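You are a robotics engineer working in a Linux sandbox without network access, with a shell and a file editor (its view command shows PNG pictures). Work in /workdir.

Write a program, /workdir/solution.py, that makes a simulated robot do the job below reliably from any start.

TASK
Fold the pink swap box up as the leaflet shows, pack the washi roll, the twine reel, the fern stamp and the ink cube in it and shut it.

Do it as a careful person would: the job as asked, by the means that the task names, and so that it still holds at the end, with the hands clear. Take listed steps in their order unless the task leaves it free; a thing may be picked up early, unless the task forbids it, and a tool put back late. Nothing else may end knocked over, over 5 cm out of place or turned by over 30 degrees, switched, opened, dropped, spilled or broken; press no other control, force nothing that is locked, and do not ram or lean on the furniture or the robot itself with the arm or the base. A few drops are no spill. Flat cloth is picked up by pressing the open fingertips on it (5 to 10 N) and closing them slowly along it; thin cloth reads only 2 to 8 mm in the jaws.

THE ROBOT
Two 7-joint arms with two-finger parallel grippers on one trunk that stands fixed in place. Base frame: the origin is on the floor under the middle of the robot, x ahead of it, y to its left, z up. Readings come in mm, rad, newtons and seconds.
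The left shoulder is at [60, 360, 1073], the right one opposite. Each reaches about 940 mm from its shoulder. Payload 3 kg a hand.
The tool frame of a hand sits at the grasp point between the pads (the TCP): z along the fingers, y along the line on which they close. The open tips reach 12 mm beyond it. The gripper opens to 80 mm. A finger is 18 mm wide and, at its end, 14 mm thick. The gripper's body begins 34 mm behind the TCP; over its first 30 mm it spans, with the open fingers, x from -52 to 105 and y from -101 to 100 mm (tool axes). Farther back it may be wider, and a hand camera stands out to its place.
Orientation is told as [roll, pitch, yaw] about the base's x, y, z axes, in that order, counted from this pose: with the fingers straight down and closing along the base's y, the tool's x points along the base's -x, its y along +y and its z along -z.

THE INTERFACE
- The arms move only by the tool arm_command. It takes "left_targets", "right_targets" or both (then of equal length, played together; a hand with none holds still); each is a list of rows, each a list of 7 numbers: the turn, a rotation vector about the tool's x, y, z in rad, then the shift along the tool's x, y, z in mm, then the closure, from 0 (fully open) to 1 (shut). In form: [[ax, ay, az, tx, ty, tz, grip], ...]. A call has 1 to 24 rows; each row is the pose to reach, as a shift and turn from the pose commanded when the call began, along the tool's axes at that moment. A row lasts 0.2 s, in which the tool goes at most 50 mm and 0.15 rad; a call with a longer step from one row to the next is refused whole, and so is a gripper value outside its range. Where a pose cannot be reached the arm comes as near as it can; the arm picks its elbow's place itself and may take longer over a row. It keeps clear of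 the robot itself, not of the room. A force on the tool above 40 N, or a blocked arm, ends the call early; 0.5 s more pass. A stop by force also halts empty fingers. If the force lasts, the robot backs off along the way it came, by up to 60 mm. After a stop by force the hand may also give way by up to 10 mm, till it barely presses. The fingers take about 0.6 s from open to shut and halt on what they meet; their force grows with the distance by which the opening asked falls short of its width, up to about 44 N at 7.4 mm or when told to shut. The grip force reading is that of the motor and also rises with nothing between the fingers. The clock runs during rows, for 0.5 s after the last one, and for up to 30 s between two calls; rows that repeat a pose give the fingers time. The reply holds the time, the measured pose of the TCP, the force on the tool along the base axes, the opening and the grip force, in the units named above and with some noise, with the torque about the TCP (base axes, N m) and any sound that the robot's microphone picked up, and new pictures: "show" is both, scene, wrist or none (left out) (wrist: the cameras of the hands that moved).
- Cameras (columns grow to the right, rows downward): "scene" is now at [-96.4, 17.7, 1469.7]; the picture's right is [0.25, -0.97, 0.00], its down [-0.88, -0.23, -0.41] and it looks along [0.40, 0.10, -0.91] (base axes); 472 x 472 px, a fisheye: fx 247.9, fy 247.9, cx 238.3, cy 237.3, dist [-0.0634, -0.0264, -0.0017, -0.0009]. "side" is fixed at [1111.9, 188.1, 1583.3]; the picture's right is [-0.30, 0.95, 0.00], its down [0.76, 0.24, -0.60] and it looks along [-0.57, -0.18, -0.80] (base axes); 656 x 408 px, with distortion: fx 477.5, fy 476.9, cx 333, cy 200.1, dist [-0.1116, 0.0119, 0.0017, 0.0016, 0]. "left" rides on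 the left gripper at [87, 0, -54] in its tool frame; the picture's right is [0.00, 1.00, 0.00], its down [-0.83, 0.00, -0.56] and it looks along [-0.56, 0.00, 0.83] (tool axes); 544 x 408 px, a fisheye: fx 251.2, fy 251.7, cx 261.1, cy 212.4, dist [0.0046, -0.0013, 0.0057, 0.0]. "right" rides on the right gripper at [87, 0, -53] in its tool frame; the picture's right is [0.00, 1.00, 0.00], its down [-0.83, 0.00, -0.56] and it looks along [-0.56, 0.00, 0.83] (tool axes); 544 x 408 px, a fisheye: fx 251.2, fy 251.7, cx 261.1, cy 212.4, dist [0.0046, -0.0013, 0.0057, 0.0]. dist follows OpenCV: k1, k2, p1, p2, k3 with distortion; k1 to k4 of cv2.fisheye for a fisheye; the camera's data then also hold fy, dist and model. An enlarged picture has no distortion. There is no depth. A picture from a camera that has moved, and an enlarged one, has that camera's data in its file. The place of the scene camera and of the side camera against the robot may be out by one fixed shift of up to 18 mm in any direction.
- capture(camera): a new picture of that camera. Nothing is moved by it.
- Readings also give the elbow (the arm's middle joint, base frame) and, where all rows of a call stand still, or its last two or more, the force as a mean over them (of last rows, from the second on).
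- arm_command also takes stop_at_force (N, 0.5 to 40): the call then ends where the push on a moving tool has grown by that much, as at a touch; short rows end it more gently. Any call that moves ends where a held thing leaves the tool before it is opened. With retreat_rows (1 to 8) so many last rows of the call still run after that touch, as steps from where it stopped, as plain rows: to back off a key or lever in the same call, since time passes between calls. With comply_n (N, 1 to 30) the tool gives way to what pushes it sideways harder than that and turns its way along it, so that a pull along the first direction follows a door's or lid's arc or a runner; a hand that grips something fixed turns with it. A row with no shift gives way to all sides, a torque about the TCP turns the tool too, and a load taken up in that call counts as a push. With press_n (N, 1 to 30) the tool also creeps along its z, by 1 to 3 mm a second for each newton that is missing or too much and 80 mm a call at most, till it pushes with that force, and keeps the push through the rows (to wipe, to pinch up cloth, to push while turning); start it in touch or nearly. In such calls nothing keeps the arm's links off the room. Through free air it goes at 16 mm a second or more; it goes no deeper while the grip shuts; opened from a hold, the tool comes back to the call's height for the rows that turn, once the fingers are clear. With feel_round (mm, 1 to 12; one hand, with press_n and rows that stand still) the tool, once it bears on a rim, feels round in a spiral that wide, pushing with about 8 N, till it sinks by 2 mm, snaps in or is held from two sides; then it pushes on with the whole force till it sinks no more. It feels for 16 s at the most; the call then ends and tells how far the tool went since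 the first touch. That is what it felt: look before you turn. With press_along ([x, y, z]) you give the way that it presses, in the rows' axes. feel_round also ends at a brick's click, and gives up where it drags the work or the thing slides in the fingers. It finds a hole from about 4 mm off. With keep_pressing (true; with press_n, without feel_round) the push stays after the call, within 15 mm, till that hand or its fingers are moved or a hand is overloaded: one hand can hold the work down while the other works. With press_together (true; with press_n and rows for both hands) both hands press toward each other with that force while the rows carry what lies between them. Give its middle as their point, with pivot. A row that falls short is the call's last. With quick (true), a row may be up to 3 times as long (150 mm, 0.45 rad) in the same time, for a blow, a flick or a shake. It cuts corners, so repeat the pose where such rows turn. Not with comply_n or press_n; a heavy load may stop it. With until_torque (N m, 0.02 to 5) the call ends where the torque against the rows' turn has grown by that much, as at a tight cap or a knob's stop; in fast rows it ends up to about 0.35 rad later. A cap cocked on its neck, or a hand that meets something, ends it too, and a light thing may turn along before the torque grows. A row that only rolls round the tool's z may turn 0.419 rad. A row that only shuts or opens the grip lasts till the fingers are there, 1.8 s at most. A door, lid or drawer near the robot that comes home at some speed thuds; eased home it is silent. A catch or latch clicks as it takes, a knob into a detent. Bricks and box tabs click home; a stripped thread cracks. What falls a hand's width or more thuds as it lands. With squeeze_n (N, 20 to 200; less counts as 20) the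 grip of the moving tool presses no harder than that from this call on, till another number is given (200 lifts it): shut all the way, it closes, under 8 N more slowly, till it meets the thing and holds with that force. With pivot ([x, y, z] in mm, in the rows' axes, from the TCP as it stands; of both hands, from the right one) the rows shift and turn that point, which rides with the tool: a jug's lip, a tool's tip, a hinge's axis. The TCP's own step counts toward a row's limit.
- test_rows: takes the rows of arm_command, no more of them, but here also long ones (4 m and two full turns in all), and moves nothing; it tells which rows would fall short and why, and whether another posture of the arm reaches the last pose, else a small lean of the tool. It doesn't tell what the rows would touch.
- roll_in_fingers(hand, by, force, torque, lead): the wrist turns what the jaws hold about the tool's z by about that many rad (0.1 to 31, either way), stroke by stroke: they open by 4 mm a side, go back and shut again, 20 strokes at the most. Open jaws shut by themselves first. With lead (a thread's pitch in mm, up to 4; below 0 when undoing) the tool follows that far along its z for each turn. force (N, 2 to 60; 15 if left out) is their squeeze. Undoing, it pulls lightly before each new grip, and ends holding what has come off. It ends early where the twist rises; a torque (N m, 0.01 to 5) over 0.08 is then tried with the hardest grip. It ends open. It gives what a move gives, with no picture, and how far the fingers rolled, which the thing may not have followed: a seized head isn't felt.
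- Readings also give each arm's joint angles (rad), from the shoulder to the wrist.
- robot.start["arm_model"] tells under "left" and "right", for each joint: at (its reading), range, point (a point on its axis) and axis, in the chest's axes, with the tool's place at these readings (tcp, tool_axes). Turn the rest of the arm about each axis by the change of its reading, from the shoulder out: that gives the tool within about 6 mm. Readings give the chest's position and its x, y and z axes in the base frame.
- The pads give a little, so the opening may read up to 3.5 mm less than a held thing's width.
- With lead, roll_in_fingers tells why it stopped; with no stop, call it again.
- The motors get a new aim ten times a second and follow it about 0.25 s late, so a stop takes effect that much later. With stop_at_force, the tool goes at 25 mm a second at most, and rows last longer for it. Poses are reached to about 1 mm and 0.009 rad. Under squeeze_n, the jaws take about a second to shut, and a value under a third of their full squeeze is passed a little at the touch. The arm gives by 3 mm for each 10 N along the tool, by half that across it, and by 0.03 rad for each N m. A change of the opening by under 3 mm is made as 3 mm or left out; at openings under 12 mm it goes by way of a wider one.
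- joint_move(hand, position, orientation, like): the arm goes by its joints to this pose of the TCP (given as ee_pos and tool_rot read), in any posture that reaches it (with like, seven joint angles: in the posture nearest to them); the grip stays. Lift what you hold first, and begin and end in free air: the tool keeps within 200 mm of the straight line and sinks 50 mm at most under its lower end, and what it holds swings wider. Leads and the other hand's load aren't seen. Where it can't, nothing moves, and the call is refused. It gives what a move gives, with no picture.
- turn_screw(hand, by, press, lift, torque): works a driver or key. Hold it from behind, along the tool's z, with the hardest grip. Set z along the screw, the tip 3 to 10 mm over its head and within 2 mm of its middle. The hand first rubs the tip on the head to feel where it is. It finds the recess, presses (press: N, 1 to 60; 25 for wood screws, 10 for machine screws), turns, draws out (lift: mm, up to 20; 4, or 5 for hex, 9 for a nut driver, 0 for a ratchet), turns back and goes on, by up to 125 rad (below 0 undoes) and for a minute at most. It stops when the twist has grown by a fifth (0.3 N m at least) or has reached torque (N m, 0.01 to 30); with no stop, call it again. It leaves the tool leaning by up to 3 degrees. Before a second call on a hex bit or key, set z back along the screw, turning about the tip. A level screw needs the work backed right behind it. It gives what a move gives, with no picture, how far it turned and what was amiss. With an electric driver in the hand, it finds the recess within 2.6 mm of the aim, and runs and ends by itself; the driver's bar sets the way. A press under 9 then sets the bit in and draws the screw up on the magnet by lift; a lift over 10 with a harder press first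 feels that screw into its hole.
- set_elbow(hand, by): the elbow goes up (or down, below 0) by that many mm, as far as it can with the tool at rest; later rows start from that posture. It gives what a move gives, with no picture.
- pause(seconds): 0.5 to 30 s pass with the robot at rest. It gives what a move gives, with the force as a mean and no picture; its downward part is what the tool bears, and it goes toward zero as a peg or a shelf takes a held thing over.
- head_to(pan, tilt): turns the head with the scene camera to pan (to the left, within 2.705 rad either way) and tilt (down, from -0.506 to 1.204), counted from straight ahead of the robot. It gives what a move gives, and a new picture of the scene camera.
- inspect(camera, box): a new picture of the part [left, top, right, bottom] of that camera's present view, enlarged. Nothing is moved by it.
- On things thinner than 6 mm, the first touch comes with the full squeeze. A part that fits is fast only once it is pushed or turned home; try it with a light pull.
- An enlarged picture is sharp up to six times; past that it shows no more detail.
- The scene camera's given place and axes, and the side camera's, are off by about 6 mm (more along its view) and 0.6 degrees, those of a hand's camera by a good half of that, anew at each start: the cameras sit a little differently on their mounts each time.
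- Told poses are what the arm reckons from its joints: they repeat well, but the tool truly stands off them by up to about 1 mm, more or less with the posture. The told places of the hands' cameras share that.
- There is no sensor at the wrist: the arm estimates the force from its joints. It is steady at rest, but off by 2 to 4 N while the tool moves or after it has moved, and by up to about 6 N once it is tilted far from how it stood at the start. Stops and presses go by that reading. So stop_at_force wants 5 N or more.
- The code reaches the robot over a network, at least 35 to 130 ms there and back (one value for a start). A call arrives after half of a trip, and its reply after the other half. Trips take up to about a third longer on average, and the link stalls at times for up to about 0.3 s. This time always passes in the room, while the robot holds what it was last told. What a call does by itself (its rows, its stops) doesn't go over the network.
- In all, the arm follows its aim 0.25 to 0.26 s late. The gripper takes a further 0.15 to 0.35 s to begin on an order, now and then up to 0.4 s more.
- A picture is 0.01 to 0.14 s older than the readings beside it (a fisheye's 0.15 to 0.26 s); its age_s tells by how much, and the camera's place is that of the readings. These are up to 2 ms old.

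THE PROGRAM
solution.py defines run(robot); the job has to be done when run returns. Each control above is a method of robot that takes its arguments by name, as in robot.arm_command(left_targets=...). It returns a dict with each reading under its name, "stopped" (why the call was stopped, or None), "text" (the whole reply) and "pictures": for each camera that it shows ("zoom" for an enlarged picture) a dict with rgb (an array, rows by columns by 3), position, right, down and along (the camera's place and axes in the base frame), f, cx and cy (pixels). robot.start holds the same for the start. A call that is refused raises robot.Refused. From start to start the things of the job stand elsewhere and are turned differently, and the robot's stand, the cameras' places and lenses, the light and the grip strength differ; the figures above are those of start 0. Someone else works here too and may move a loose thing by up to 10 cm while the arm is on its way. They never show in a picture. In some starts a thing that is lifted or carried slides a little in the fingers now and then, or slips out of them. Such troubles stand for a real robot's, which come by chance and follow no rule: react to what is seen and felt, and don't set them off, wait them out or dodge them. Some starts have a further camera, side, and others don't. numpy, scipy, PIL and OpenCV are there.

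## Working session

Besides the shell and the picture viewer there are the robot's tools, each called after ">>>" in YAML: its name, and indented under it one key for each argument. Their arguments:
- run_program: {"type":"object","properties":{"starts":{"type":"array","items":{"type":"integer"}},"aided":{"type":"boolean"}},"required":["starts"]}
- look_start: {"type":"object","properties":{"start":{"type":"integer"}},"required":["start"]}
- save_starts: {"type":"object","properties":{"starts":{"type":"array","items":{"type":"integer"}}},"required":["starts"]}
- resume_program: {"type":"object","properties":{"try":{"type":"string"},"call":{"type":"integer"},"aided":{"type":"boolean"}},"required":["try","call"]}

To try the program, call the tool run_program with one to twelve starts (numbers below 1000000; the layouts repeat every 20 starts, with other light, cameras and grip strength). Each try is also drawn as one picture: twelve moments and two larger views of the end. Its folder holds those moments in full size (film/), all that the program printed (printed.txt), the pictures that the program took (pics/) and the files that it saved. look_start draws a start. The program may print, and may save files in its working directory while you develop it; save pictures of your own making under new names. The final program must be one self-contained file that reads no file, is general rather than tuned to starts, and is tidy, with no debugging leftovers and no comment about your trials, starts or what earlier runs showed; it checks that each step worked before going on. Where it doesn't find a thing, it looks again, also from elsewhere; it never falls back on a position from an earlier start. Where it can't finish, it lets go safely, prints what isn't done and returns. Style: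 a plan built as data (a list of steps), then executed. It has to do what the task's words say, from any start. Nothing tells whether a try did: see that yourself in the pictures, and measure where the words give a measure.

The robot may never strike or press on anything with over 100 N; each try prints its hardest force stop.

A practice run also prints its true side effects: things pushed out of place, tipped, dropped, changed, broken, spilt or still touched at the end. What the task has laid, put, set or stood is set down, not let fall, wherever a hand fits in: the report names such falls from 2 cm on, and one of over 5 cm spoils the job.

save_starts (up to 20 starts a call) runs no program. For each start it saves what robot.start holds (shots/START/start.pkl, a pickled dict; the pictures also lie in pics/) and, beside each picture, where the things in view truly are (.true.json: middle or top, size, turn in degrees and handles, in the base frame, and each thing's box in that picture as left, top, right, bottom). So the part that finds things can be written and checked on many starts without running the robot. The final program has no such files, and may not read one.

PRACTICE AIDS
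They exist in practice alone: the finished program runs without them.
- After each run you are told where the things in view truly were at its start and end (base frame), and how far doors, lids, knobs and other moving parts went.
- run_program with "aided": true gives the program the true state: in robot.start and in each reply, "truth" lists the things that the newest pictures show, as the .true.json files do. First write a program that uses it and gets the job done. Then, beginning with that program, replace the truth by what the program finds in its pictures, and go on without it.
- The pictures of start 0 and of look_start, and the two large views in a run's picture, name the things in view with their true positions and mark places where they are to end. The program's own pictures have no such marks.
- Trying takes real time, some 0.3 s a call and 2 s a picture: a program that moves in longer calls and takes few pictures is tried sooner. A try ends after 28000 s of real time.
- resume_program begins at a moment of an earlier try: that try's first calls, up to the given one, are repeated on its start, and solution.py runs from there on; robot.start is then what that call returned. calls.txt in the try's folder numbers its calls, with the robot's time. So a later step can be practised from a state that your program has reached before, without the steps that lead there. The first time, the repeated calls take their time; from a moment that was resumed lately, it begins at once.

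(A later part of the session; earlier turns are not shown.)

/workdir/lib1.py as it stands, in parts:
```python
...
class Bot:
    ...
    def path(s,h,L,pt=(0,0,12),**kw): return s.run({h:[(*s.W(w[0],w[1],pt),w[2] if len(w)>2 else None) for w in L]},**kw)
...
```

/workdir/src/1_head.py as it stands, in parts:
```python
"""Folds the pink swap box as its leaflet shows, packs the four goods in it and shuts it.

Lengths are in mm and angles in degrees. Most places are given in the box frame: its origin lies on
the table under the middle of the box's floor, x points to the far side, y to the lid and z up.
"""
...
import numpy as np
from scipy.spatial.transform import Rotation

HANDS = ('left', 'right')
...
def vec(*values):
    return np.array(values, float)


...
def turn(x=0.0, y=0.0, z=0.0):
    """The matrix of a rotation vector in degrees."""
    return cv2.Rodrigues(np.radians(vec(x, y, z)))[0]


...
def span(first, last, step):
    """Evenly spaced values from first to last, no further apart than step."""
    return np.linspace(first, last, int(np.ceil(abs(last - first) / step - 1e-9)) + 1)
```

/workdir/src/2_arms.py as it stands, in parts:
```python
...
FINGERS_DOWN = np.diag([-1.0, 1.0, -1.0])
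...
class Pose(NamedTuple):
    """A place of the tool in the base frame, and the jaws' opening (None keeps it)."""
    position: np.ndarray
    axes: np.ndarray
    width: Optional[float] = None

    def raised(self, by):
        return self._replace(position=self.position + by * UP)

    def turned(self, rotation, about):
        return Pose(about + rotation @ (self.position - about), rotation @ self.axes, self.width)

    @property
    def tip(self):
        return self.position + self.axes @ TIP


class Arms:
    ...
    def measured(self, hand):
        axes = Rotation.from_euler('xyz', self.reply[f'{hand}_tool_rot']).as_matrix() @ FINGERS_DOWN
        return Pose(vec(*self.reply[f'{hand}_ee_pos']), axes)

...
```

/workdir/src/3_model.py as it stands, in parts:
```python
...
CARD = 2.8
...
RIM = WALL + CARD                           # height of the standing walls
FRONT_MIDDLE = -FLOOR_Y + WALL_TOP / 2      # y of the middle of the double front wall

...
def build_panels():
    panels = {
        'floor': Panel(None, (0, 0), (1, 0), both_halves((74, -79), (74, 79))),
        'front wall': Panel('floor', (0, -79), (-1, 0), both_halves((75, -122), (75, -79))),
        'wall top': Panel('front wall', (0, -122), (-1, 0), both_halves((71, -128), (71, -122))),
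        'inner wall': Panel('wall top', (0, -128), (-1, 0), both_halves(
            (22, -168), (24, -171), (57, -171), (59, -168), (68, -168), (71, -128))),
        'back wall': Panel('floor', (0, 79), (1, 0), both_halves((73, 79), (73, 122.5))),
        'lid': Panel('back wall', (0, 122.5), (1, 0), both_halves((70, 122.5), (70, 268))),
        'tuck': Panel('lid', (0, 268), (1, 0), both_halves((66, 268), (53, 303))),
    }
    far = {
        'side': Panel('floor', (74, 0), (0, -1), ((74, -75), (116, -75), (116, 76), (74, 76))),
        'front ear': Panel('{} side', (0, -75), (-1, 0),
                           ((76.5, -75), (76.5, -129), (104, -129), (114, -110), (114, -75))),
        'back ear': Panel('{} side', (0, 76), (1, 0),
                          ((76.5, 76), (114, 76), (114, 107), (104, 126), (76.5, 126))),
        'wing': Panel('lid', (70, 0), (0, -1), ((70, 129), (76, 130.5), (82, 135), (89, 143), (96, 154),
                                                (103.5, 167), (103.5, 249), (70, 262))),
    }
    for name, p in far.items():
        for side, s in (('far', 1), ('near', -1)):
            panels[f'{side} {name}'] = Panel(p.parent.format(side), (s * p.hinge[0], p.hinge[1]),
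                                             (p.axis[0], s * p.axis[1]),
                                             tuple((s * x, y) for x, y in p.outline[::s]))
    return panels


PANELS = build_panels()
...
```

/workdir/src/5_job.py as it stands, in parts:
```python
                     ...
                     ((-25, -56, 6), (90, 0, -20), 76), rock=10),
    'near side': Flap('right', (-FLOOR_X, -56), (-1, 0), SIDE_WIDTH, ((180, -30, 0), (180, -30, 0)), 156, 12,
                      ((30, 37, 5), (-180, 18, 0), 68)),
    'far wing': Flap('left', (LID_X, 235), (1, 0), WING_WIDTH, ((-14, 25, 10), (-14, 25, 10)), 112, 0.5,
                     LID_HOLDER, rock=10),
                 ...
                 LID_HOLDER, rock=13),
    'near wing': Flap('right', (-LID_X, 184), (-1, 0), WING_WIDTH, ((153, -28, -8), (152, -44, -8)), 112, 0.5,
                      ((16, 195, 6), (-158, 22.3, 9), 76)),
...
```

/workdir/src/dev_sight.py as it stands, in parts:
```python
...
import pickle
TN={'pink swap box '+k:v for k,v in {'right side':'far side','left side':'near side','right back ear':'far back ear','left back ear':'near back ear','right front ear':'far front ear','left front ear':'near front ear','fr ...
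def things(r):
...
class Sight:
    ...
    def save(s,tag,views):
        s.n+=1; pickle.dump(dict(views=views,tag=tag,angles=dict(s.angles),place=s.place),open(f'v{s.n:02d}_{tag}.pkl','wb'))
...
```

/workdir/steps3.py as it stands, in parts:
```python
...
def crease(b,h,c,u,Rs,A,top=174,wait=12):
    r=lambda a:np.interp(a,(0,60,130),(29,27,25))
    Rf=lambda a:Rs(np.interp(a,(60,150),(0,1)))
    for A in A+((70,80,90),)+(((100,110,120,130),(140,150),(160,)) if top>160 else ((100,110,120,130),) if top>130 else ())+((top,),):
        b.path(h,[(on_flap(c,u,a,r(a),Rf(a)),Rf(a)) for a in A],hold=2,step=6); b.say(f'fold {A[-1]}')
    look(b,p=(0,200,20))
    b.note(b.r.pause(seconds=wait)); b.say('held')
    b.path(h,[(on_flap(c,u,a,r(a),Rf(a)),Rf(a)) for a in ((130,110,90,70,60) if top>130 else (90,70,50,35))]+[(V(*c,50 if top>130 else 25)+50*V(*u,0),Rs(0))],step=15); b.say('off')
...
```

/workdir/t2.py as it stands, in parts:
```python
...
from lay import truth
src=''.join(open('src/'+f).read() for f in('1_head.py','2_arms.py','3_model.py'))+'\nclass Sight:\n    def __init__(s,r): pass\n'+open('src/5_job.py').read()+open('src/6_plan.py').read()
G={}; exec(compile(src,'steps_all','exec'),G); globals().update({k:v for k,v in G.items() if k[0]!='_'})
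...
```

View /workdir/my/a.png

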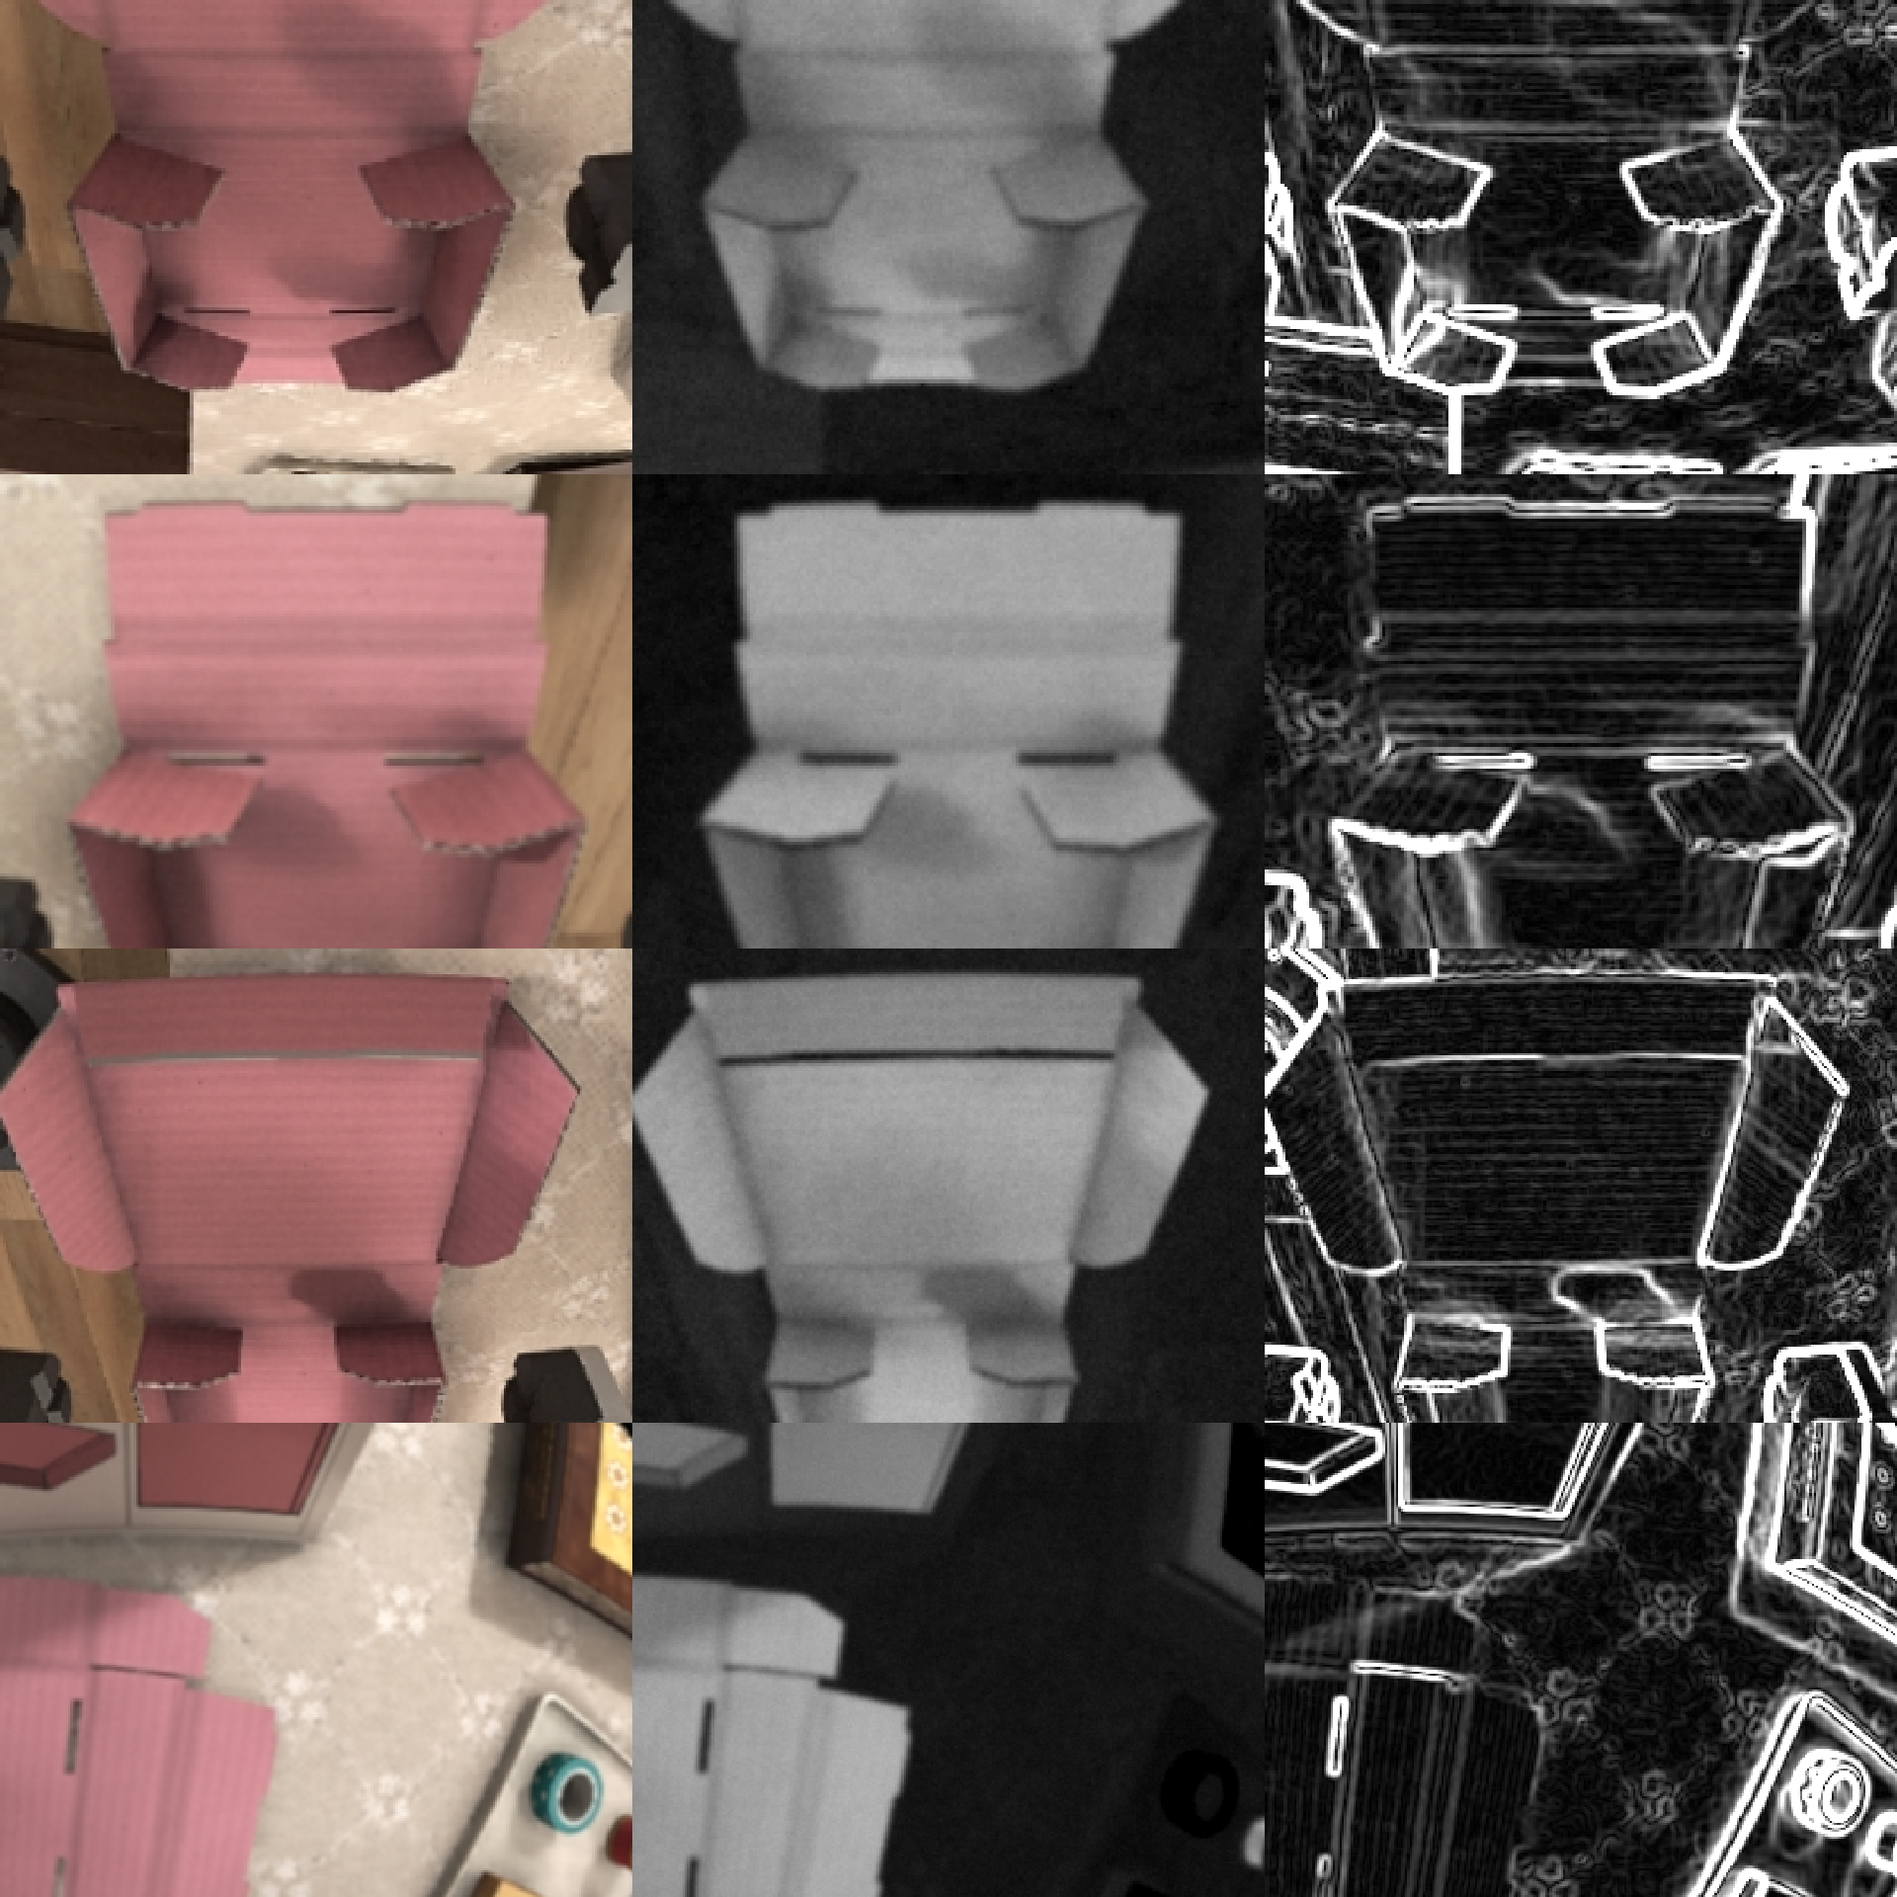

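```bash
cd /workdir; cat > src/4a_view.py <<'E'
# ---------------------------------------------------------------------------------------------- pictures

def read(image, pixels):
    """The image's values at sub-pixel places; NaN outside it."""
    flat = pixels.reshape(-1, pixels.shape[-2], 2).astype(np.float32)
    values = cv2.remap(image, flat, None, cv2.INTER_LINEAR, borderValue=(np.nan,) * 4)
    return values.reshape(pixels.shape[:-1] + image.shape[2:])


class View:
    """A picture and its camera. The mount is a shift and a turn that correct the camera's told place."""

    def __init__(self, picture, camera, tool=None, mount=np.zeros(6)):
        self.camera, self.picture = camera, picture
        self.told_axes = np.array([picture[axis] for axis in ('right', 'down', 'along')], float)
        self.remount(mount)
        self.rgb = picture['rgb'].astype(np.float32)
        hidden = self._hidden(tool)
        red, green, blue = cv2.split(self.rgb)
        light, chroma = red + green + blue, red + blue - 2 * green
        lit = ~hidden & (light > np.median(light[~hidden]) * 0.6)
        chroma -= light * np.percentile(chroma[lit] / light[lit], 35)
        self.pink = np.clip(cv2.GaussianBlur(chroma / (light + 60), (0, 0), 0.8) / 0.06 - 1.2, -1, 1) * ~hidden
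        self.chroma = np.where(hidden, np.nan, cv2.GaussianBlur(chroma, (0, 0), 0.6)).astype(np.float32)
        self.shade = np.where(hidden, np.nan, cv2.GaussianBlur(np.log(light + 40), (0, 0), 0.6)).astype(np.float32)
        self.rgb[hidden] = np.nan

    def remount(self, mount):
        self.position = vec(*self.picture['position']) + mount[:3] @ self.told_axes
        self.axes = turn(*mount[3:]) @ self.told_axes

    def _hidden(self, tool):
        """The pixels that lie outside the lens's circle or show the camera's own open gripper."""
        hidden = cv2.erode(self.rgb.max(axis=2), np.ones((3, 3))) < 0
        dark = (cv2.blur(self.rgb.max(axis=2), (5, 5)) < 12).astype(np.uint8)
        rows, columns = np.indices(dark.shape)
        off_axis = np.hypot(columns - self.picture['cx'], rows - self.picture['cy']) / self.picture['f']
        hidden = (cv2.dilate(dark, np.ones((11, 11))) > 0) & (off_axis > 0.85)
        if tool is not None:
            for y0, y1, z in ((-95, -30, 17), (30, 95, 17), (-250, 250, -27)):
                outline = [(10, y, z) for y in span(y0, y1, 10)] + [(10, y, -60) for y in span(y1, y0, 10)]
                hidden |= self.cover([tool.position + np.array(outline) @ tool.axes.T]) > 0
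        return hidden

    def project(self, points):
        local = (points - self.position) @ self.axes.T
        aside = np.hypot(local[..., 0], local[..., 1]) + 1e-9
        angle = np.arctan2(aside, local[..., 2])
        bent = angle * np.polyval([*self.picture['dist'][3::-1], 1], np.minimum(angle, 1.3) ** 2)
        focal, middle = (self.picture['f'], self.picture['fy']), (self.picture['cx'], self.picture['cy'])
        return local[..., :2] * (bent / aside)[..., None] * focal + middle

    def cover(self, outlines):
        """A mask of the pixels inside any of these outlines."""
        mask = np.zeros(self.rgb.shape[:2], np.uint8)
        for outline in outlines:
            cv2.fillPoly(mask, [np.round(self.project(outline) * 16).astype(np.int32)], 1, shift=4)
        return mask

    def from_above(self, image, middle, half, step=1.0):
        """What the image shows of a level square round a point; rows run along y, columns along x."""
        x, y = np.meshgrid(*[np.arange(-half, half + step / 2, step)] * 2)
        return read(image, self.project(middle + np.dstack((x, y, 0 * x))))


# ---------------------------------------------------------------------------------------------- the box in pictures

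FLAT_ORIGIN = vec(120, 175)


def draw_flat_blank():
    """The number of the panel, counted from 1, at each millimetre of the flat blank."""
    flat = np.zeros((484, 241), np.uint8)
    for number, panel in enumerate(PANELS.values(), 1):
        cv2.fillPoly(flat, [np.round(np.array(panel.outline) + FLAT_ORIGIN).astype(np.int32)], number)
    return flat


def trace_rims():
    """Points along the panels' outlines: their panel, place and outward direction on the flat blank."""
    rows = []
    for number, panel in enumerate(PANELS.values()):
        corners = np.array(panel.outline, float)
        sense = np.sign(cv2.contourArea(corners.astype(np.float32), True))
        for a, b in zip(corners, np.roll(corners, -1, axis=0)):
            count = max(1, round(np.linalg.norm(b - a) / 5))
            outward = sense * vec(b[1] - a[1], a[0] - b[0]) / np.linalg.norm(b - a)
            rows += [(number, *a + (b - a) * (k + 0.5) / count, 0, *outward, 0) for k in range(count)]
    rows = np.array(rows)
    return rows[:, 0].astype(int), rows[:, 1:4], rows[:, 4:]


FLAT_BLANK = draw_flat_blank()
RIM_PANEL, RIM_POINT, RIM_OUTWARD = trace_rims()
CREASES = list(PANELS)[1:]


def is_cut(panel, point, outward):
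    """Whether the outline is a cut edge at this point, and not a crease."""
    name = list(PANELS)[panel]
    column, row = np.round((point + 1.8 * outward)[:2] + FLAT_ORIGIN).astype(int)
    beyond = list(PANELS)[FLAT_BLANK[row, column] - 1] if FLAT_BLANK[row, column] else ''
    return not beyond or name != PANELS[beyond].parent and beyond != PANELS[name].parent


RIM_IS_CUT = np.array([is_cut(*rim) for rim in zip(RIM_PANEL, RIM_POINT, RIM_OUTWARD)])


class Shape:
    """The box at a state: x, y and yaw of its floor, then the angles of its creases."""

    def __init__(self, state, table):
        frames = {'floor': (turn(z=state[2]), vec(*state[:2], table + CARD / 2))}
        for name, angle in zip(CREASES, state[3:]):
            panel = PANELS[name]
            axes, origin = frames[panel.parent]
            folded = axes @ turn(*vec(*panel.axis) * angle)
            frames[name] = folded, origin + (axes - folded)[:, :2] @ panel.hinge
        self.axes, self.origins = map(np.array, zip(*frames.values()))
        self.outward = np.einsum('nij,nj->ni', self.axes[RIM_PANEL], RIM_OUTWARD)
        self.middle_rim = np.einsum('nij,nj->ni', self.axes[RIM_PANEL], RIM_POINT) + self.origins[RIM_PANEL]

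    def rim(self, view):
        """The outlines of the faces that are turned to the camera."""
        normals = self.axes[:, :, 2]
        facing = np.tanh(((view.position - self.origins) * normals).sum(axis=1) / 10)
        return self.middle_rim + (normals * facing[:, None] * CARD / 2)[RIM_PANEL]

    def cover(self, view):
        return view.cover(np.split(self.rim(view), np.flatnonzero(np.diff(RIM_PANEL)) + 1))

    def first_hit(self, view, points):
        """How far before each point its line of sight first meets card; -inf where it meets none."""
        eye = np.einsum('pji,pj->pi', self.axes, view.position - self.origins)[:, None]
        rays = (points - view.position) @ self.axes
        share = -eye[..., 2] / (rays[..., 2] + 1e-9)
        spot = np.clip(eye[..., :2] + share[..., None] * rays[..., :2] + FLAT_ORIGIN + 0.5,
                       0, vec(*FLAT_BLANK.shape[::-1]) - 1).astype(int)
        met = (FLAT_BLANK[spot[..., 1], spot[..., 0]] == np.arange(1, len(PANELS) + 1)[:, None]) & (share > 0)
        return (1 - np.where(met, share, np.inf).min(axis=0)) * np.linalg.norm(points - view.position, axis=1)

    def edges(self, view):
        """The rim as the camera sees it."""
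        rim = self.rim(view)
        along = np.cross(self.axes[RIM_PANEL, :, 2], self.outward)
        sight = (rim - view.position) / np.linalg.norm(rim - view.position, axis=1, keepdims=True)
        across = np.cross(along, sight)
        across *= np.sign((across * self.outward).sum(axis=1, keepdims=True)) / np.linalg.norm(
            across, axis=1, keepdims=True)
        pixels = view.project(rim)
        tangent, beyond = view.project(rim + along) - pixels, view.project(rim + across) - pixels
        normal = tangent[:, ::-1] * (1, -1)
        normal *= np.sign((normal * beyond).sum(axis=1, keepdims=True)) / np.linalg.norm(normal, axis=1, keepdims=True)
        face_on = abs((self.axes[RIM_PANEL, :, 2] * sight).sum(axis=1)) > 0.12
        seen = (self.first_hit(view, rim) < 7) & face_on
        skyline = seen & np.isinf(self.first_hit(view, rim + 3.5 * across))
        cut_shown = seen & RIM_IS_CUT & ((self.outward * sight).sum(axis=1) < -0.45)
        return Edges(pixels, normal, np.linalg.norm(tangent, axis=1), seen & RIM_IS_CUT, skyline, cut_shown)


class Edges(NamedTuple):
    pixels: np.ndarray
    normal: np.ndarray                      # in the picture, away from the panel
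    scale: np.ndarray                       # pixels for each millimetre along the edge
    cut: np.ndarray                         # a cut edge that nothing hides
    skyline: np.ndarray                     # an edge with no card behind it
    cut_shown: np.ndarray                   # a cut edge whose grey flutes face the camera

    def profiles(self, image, which, offsets):
        return read(image, self.pixels[which, None] + offsets[:, None] * self.normal[which, None])


def overlap(views, shape):
    """Pink pixels less other pixels under the shape."""
    return sum(float((view.pink * shape.cover(view)).sum()) for view in views)


def likeness(views, shape):
    """The overlap, plus a reward where a cut edge inside the outline lies on an edge of the picture."""
    total = overlap(views, shape)
    for view in views:
        edges = shape.edges(view)
        which = edges.cut & ~edges.skyline
        if which.any():
            inner, on, outer = edges.profiles(view.chroma, which, vec(-1.3, 0.8, 3)).T
            step = np.diff(edges.profiles(view.shade, which, vec(-1.5, 1.8)))[:, 0]
            flutes = (np.minimum(inner, outer) - on) / (inner + 20) / 0.08
            evidence = np.clip(np.maximum(flutes, abs(step) / 0.2), 0, 1) - 0.35
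            total += 15 * np.nansum(evidence * edges.scale[which])
    return total


def climb(score, state, moves):
    """Takes whichever of the moves raises the score, until none does."""
    best, improved = score(state), True
    while improved:
        improved = False
        for move in moves:
            for way in (move, -move):
                while (value := score(state + way)) > best:
                    state, best, improved = state + way, value, True
    return state, best


def match_edges(view, shape, reach):
    """Looks across each edge of the shape for the place where the pink ends."""
    edges = shape.edges(view)
    which = np.flatnonzero(edges.skyline | edges.cut_shown)
    offsets = np.arange(-reach - 1.5, reach + 1.6, 0.5)
    chroma = edges.profiles(view.chroma, which, offsets)
    fall = np.nan_to_num(chroma[:, :-4] - chroma[:, 4:])
    best = fall[:, 1:-1].argmax(axis=1) + 1
    before, peak, after = (fall[np.arange(len(best)), best + k] for k in (-1, 0, 1))
    found = np.isfinite(chroma).all(axis=1) & (peak > np.maximum(before, after)) & (
        peak > np.where(edges.skyline[which], 0.25, 0.12) * np.maximum(np.nan_to_num(chroma).max(axis=1), 50))
    offset = offsets[best + 2] + 0.25 * (before - after) / np.minimum(before - 2 * peak + after, -1e-6)
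    normal = edges.normal[which]
    share = found.sum() / max(np.isfinite(chroma).all(axis=1).sum(), 40)
    return which[found], normal[found], ((edges.pixels[which] * normal).sum(axis=1) + offset)[found], share


def fit_edges(views, start, spread, build, reaches=(7, 4, 2.5, 2)):
    """Refines the numbers from which build makes a shape. Returns them, and the share of edges that fit."""
    numbers = start
    for reach in reaches:
        shape = build(numbers)
        matches = [match_edges(view, shape, reach) for view in views]

        def misfit(steps):
            shape = build(start + steps * spread)
            off = np.concatenate([(view.project(shape.rim(view)[which]) * normal).sum(axis=1) - place
                                  for view, (which, normal, place, _) in zip(views, matches)])
            soft = reach / 4
            return np.concatenate((np.sign(off) * soft * np.sqrt(np.log1p((off / soft) ** 2)), steps))

        numbers = start + least_squares(misfit, (numbers - start) / spread, diff_step=None, max_nfev=8).x * spread
    build(numbers)
    return numbers, [match[3] for match in matches]
E
sed -i 's/^from scipy.spatial.transform import Rotation/from scipy.optimize import least_squares\nfrom scipy.spatial.transform import Rotation/' src/1_head.py
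cat > vl.py <<'E'
import pickle,glob,sys,time,numpy as np,os
from PIL import Image
exec(compile(''.join(open('/workdir/src/'+f).read() for f in('1_head.py','2_arms.py','3_model.py','4a_view.py')+(('4b_sight.py',) if os.path.exists('/workdir/src/4b_sight.py') else ())),'all','exec'))
np.set_printoptions(precision=1,suppress=True,linewidth=200)
TN={'pink swap box '+k:v for k,v in {'right side':'far side','left side':'near side','right back ear':'far back ear','left back ear':'near back ear','right front ear':'far front ear','left front ear':'near front ear','front wall':'front wall','wall top':'wall top','inner wall':'inner wall','back wall':'back wall','lid':'lid','lid flap':'tuck','right lid wing':'far wing','left lid wing':'near wing'}.items()}
def load(run,n): return pickle.load(open(glob.glob(f'/workdir/runs/{run}*/v{n:02d}_*')[0],'rb'))
def mk(v,mounts=None):
    c=v['cam']; r=v['reply']; tool=Pose(vec(*r[c+'_ee_pos']),Rotation.from_euler('xyz',r[c+'_tool_rot']).as_matrix()@FINGERS_DOWN) if c in HANDS else None
    return View(v,c,tool,mounts[c] if mounts else np.zeros(6))
def draw(view,shape,k=3,crop=None):
    im=cv2.resize(np.nan_to_num(view.rgb).astype(np.uint8),None,fx=k,fy=k,interpolation=cv2.INTER_CUBIC); e=shape.edges(view)
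    for p,a,b,c in zip(e.pixels,e.cut,e.skyline,e.cut_shown):
        if a or b: cv2.circle(im,tuple(np.round((p+.5)*k-.5).astype(int).tolist()),1,(0,255,0) if b else (0,255,255) if c else (255,255,0),-1)
    return im if crop is None else im[crop[1]*k:crop[3]*k,crop[0]*k:crop[2]*k]
def sheet(ims,k=3):
    ims=list(ims)
    while len(ims)%k: ims.append(ims[0]*0)
    Image.fromarray(np.vstack([np.hstack(ims[i:i+k]) for i in range(0,len(ims),k)])).save('/workdir/my/a.png')
E
cat > /tmp/c.py <<'E'
import sys; sys.path.insert(0,'/workdir')
from vl import *
for run in ['053_start0']+[f'054_start{k}' for k in (111,103,105,104,107,115)]:
    d=load(run,1); views=[mk(v) for v in d['views']]; t=time.time()
    def build(n):
        for v in views: v.remount(n[4:10] if v.camera=='left' else n[10:16])
        return Shape(np.r_[n[:3],np.zeros(14)],n[3])
    start=np.r_[d['place']+(3,-2,1),760,np.zeros(12)]
    for zs in (20,.01):
        n,sh=fit_edges(views,start,vec(20,20,10,zs,*([3,3,3,.4,.4,.4]*2)),build)
        print(run,'err',n[:3]-d['place'],'z %.1f'%n[3],'L',n[4:10],'R',n[10:],np.round(sh,2).tolist(),round(time.time()-t,1))
sheet([draw(v,build(n),2) for v in views[1:5]],2)
E
python3 /tmp/c.py
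```

```text
Traceback (most recent call last):
  File "/tmp/c.py", line 4, in <module>
    d=load(run,1); views=[mk(v) for v in d['views']]; t=time.time()
                          ~~^^^
  File "/workdir/vl.py", line 8, in mk
    c=v['cam']; r=v['reply']; tool=Pose(vec(*r[c+'_ee_pos']),Rotation.from_euler('xyz',r[c+'_tool_rot']).as_matrix()@FINGERS_DOWN) if c in HANDS else None
                                             ~^^^^^^^^^^^^^
KeyError: 'right_ee_pos'
```

View /workdir/my/a.png

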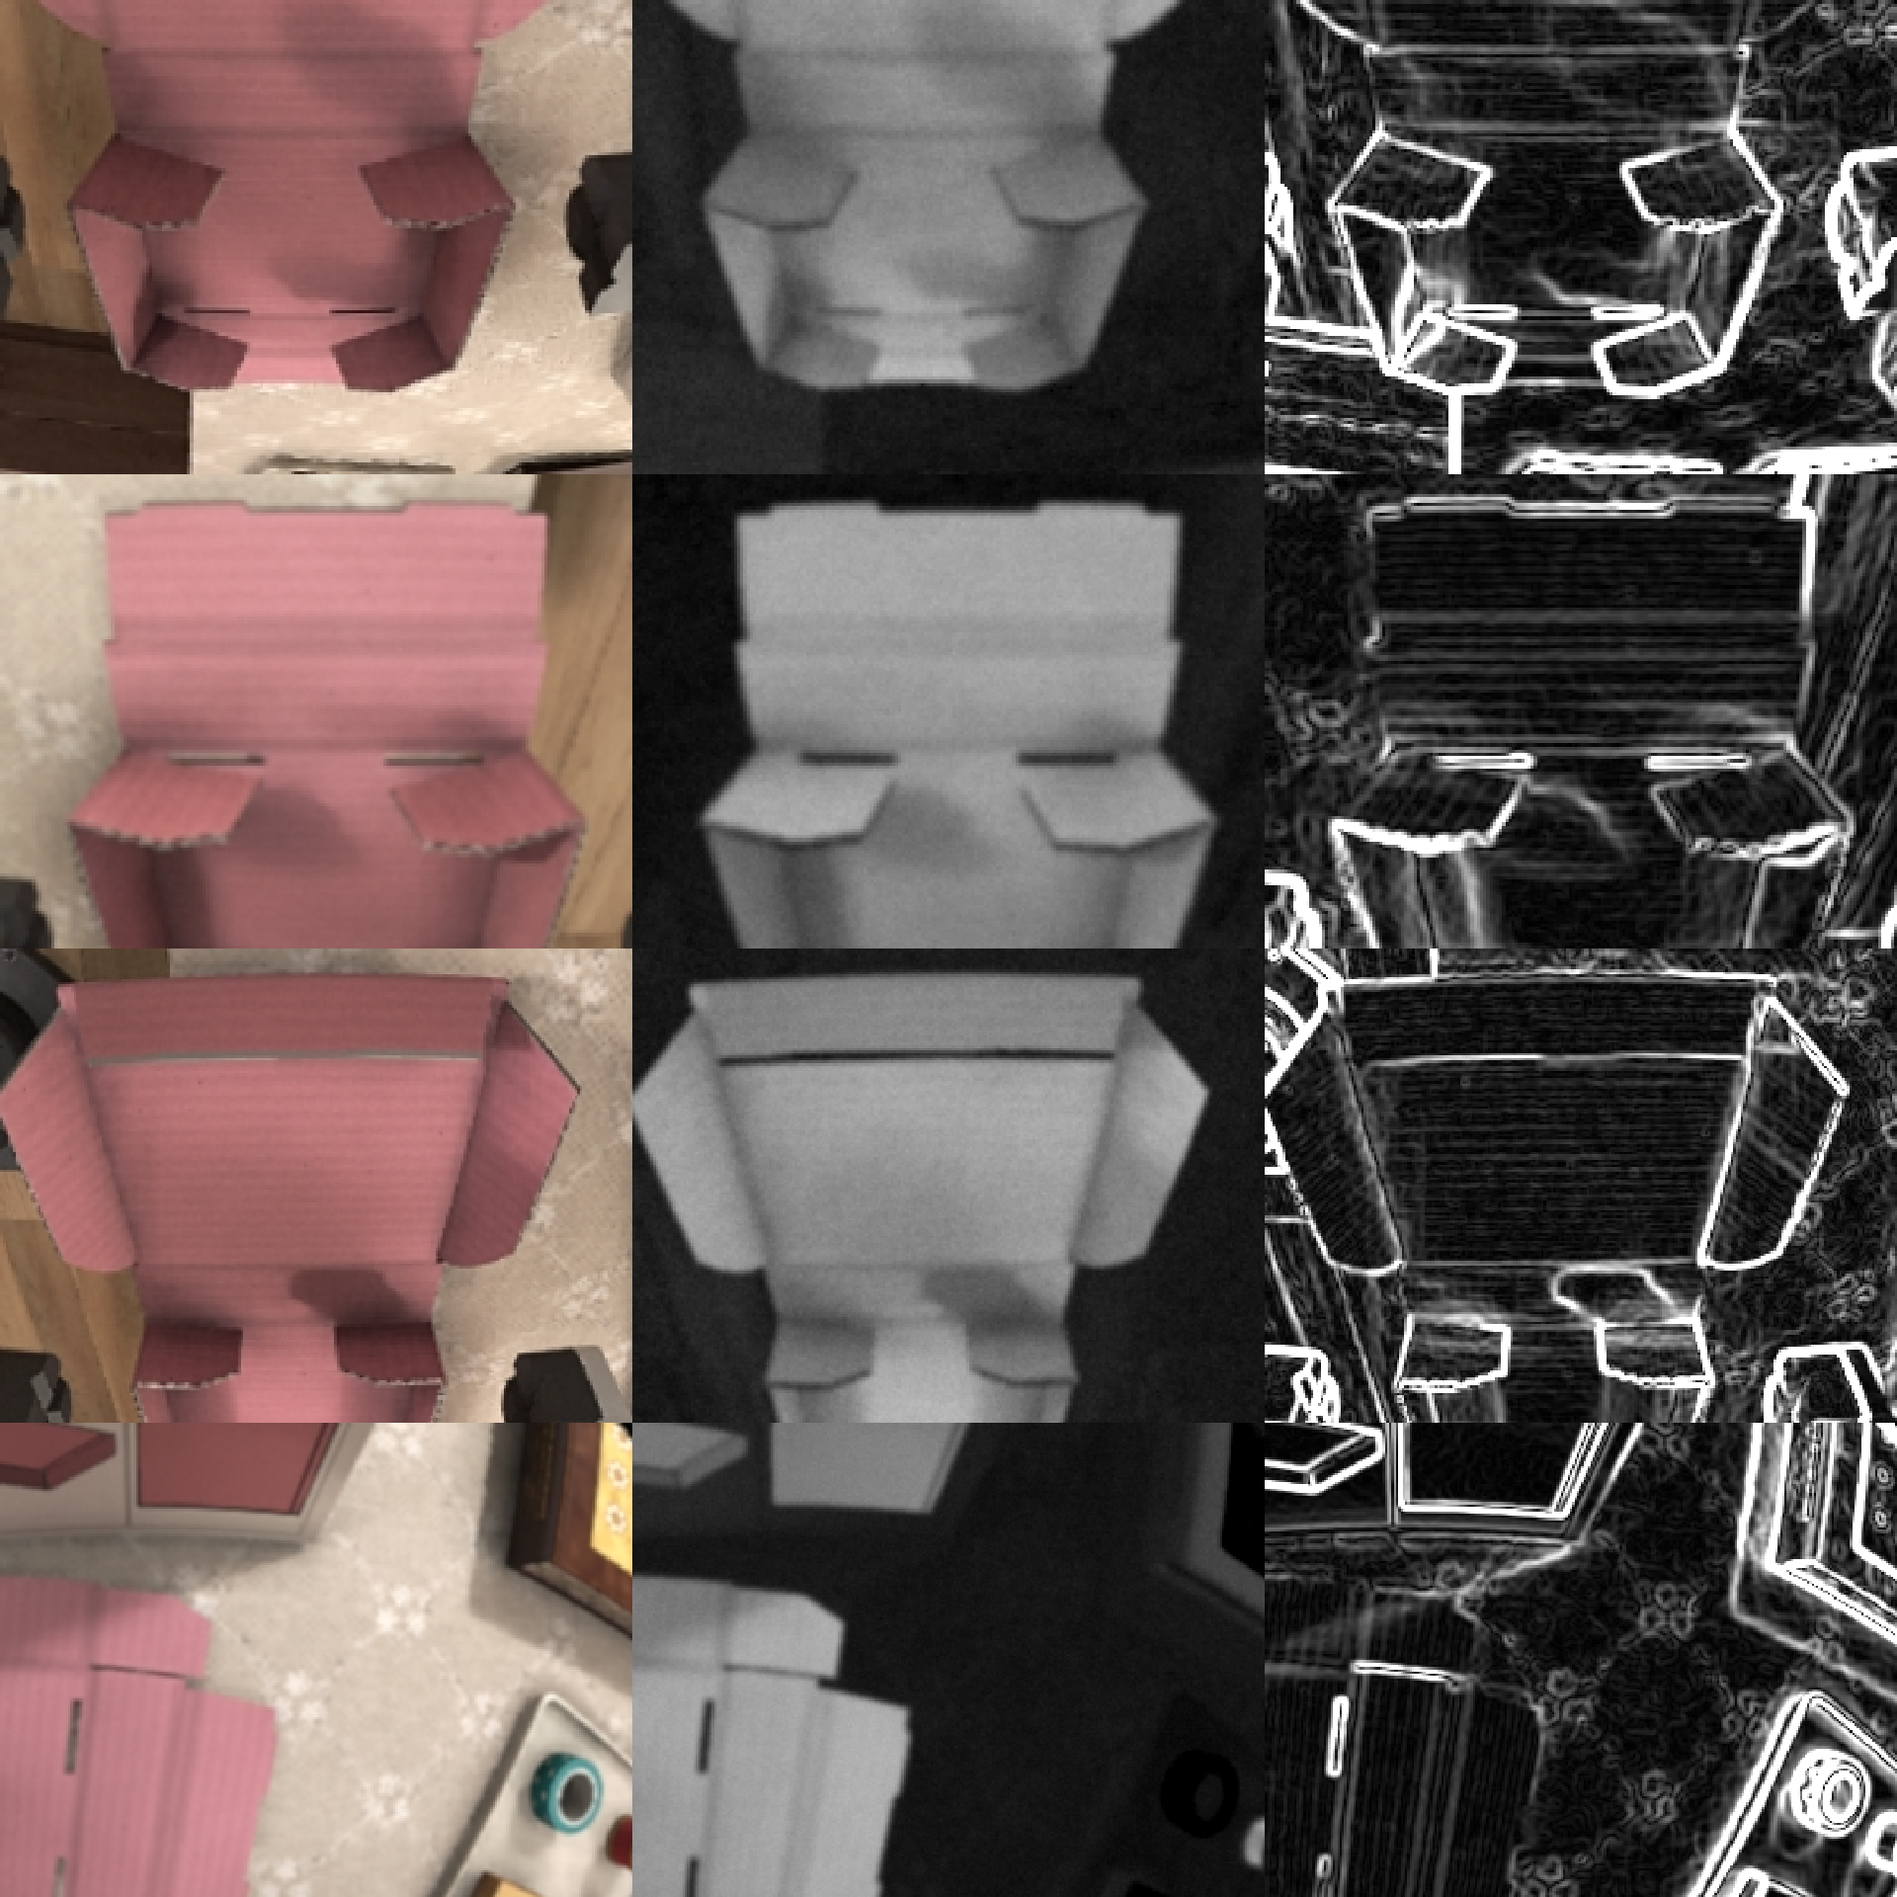

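```bash
cd /workdir; python3 - <<'E'
p='vl.py'; s=open(p).read()
s=s.replace("r=v['reply']; tool=Pose(vec(*r[c+'_ee_pos']),Rotation.from_euler('xyz',r[c+'_tool_rot']).as_matrix()@FINGERS_DOWN) if c in HANDS else None","A=np.array([v[k] for k in('right','down','along')]).T@np.array([[0,1,0],[-.829,0,-.559],[-.559,0,.829]]); tool=v.get('tool') and Pose(*v['tool']) or (Pose(vec(*v['position'])-A@(87,0,-53.5),A) if c in HANDS else None)")
open(p,'w').write(s)
E
python3 - <<'E'
from vl import *
for k in range(0,20,2):
    s=pickle.load(open(f'shots/{k}/start.pkl','rb')); o=''
    for c in HANDS:
        A=Rotation.from_euler('xyz',s[c+'_tool_rot']).as_matrix()@FINGERS_DOWN; p=s['pictures'][c]; o+=f"{(vec(*p['position'])-s[c+'_ee_pos'])@A} {np.round(vec(*p['along'])@A,2).tolist()} {p['f']} "
    print(k,o)
E
python3 /tmp/c.py
```

```text
0 [ 86.8   0.4 -52. ] [-0.56, -0.0, 0.83] 251.2 [ 87.3  -0.  -54. ] [-0.56, -0.0, 0.83] 251.2 
2 [ 86.9   0.2 -52.6] [-0.56, 0.0, 0.83] 251.2 [ 87.2  -0.1 -54. ] [-0.56, -0.0, 0.83] 251.2 
4 [ 86.3   0.3 -52.6] [-0.56, -0.0, 0.83] 251.2 [ 86.9   0.5 -53.9] [-0.56, -0.0, 0.83] 251.2 
6 [ 87.    0.5 -52.2] [-0.56, 0.0, 0.83] 251.2 [ 87.6  -0.1 -54.1] [-0.56, -0.0, 0.83] 251.2 
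8 [ 87.2  -0.6 -52.5] [-0.56, 0.0, 0.83] 251.2 [ 86.5  -0.8 -54. ] [-0.56, 0.0, 0.83] 251.2 
10 [ 86.4   0.7 -52.4] [-0.56, -0.0, 0.83] 251.2 [ 86.8   0.8 -54.2] [-0.56, -0.0, 0.83] 251.2 
12 [ 87.3  -0.3 -51.8] [-0.56, -0.0, 0.83] 251.2 [ 86.9  -1.  -54.5] [-0.56, -0.0, 0.83] 251.2 
14 [ 86.6  -0.5 -52.5] [-0.56, -0.0, 0.83] 251.2 [ 86.1  -0.5 -54. ] [-0.56, -0.0, 0.83] 251.2 
16 [ 87.   -0.6 -52.7] [-0.56, 0.0, 0.83] 251.2 [ 86.4  -0.9 -54.1] [-0.56, 0.0, 0.83] 251.2 
18 [ 86.   -0.1 -52.2] [-0.56, 0.0, 0.83] 251.2 [ 86.    0.3 -53.9] [-0.56, 0.0, 0.83] 251.2 
053_start0 err [-0.9 -1.6 -0.3] z 757.6 L [ 0.5 -1.2  1.5  0.3  0.  -0.2] R [-1.1  1.2  7.   0.3  0.2 -0. ] [0.92, 0.98, 1.0, 0.86, 0.96, 0.99, 0.99] 0.5
053_start0 err [-1.  -1.8 -0.4] z 760.0 L [ 0.7  0.1 -0.5  0.3  0.  -0.2] R [-0.7  2.2  4.9  0.3  0.2 -0.1] [0.91, 0.95, 1.0, 0.85, 0.97, 0.99, 0.99] 1.0
054_start111 err [ 0.1 -2.1  0.1] z 756.2 L [-1.4 -2.4  7.2  0.5  0.3  0.3] R [-1.   0.1  2.5  0.2 -0.1  0.2] [0.99, 0.99, 0.98, 0.91, 0.98, 0.99, 0.96] 0.5
054_start111 err [ 0.  -2.1  0.1] z 760.0 L [-1.2 -0.3  4.1  0.5  0.3  0.2] R [-0.5  1.6 -0.9  0.2 -0.1  0.2] [0.99, 0.99, 0.98, 0.9, 0.98, 0.99, 0.96] 1.0
054_start103 err [-1.1 -0.  -0. ] z 757.8 L [ 0.1 -0.4  8.6  0.6  0.2 -0.2] R [1.3 1.3 7.5 0.3 0.  0.3] [0.87, 0.98, 0.99, 0.99, 0.96, 0.99, 0.96] 0.5
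054_start103 err [-1.1 -0.1 -0.1] z 760.0 L [ 0.3  0.8  6.7  0.6  0.2 -0.2] R [1.6 2.3 5.6 0.3 0.  0.3] [0.87, 0.98, 0.99, 0.99, 0.96, 0.99, 0.95] 1.0
054_start105 err [ 0.8 -0.9  0.1] z 759.4 L [ 0.9 -0.3  3.8  0.2  0.  -0.1] R [ 2.4 -0.4  2.1 -0.   0.2  0. ] [1.0, 0.99, 0.99, 0.91, 0.99, 0.99, 0.95] 0.5
054_start105 err [ 0.8 -0.9  0.1] z 760.0 L [ 1.   0.1  3.3  0.2  0.  -0.1] R [ 2.5 -0.1  1.6 -0.   0.2  0. ] [1.0, 0.99, 0.99, 0.9, 0.99, 0.99, 0.95] 1.0
054_start104 err [0.7 0.1 0.2] z 753.8 L [ 2.4 -3.2  1.2 -0.  -0.4 -0. ] R [-1.1 -3.5  8.7 -0.3 -0.2  0.2] [0.92, 0.99, 0.99, 0.97, 0.89, 1.0, 0.96] 0.5
054_start104 err [ 0.7 -0.1 -0. ] z 760.0 L [ 2.9 -0.1 -4.   0.  -0.3 -0.2] R [-0.2 -1.2  3.1 -0.2 -0.1 -0. ] [0.92, 0.99, 0.99, 0.97, 0.94, 1.0, 0.96] 0.9
054_start107 err [-0.4 -0.1 -0.2] z 759.6 L [ 0.5  1.9  0.9  0.   0.1 -0.4] R [-2.9  3.   1.5  0.3  0.   0.1] [0.94, 1.0, 0.99, 0.97, 0.98, 1.0, 0.97] 0.5
054_start107 err [-0.4 -0.1 -0.2] z 760.0 L [ 0.5  2.1  0.5  0.   0.1 -0.4] R [-2.8  3.1  1.2  0.3  0.   0.1] [0.93, 1.0, 0.99, 0.97, 0.98, 1.0, 0.97] 0.9
054_start115 err [-1.  -1.3 -0.1] z 756.1 L [ 0.7 -0.1  8.9 -0.  -0.1  0.4] R [ 1.3 -1.5  7.3  0.  -0.   0.1] [0.91, 0.99, 0.99, 0.97, 0.96, 0.99, 0.98] 0.5
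054_start115 err [-1.  -1.7 -0.2] z 760.0 L [1.3 1.8 5.7 0.  0.  0.3] R [ 2.5 -0.1  3.9  0.1  0.1  0. ] [0.91, 0.99, 0.99, 0.94, 0.98, 0.99, 0.98] 1.0
```

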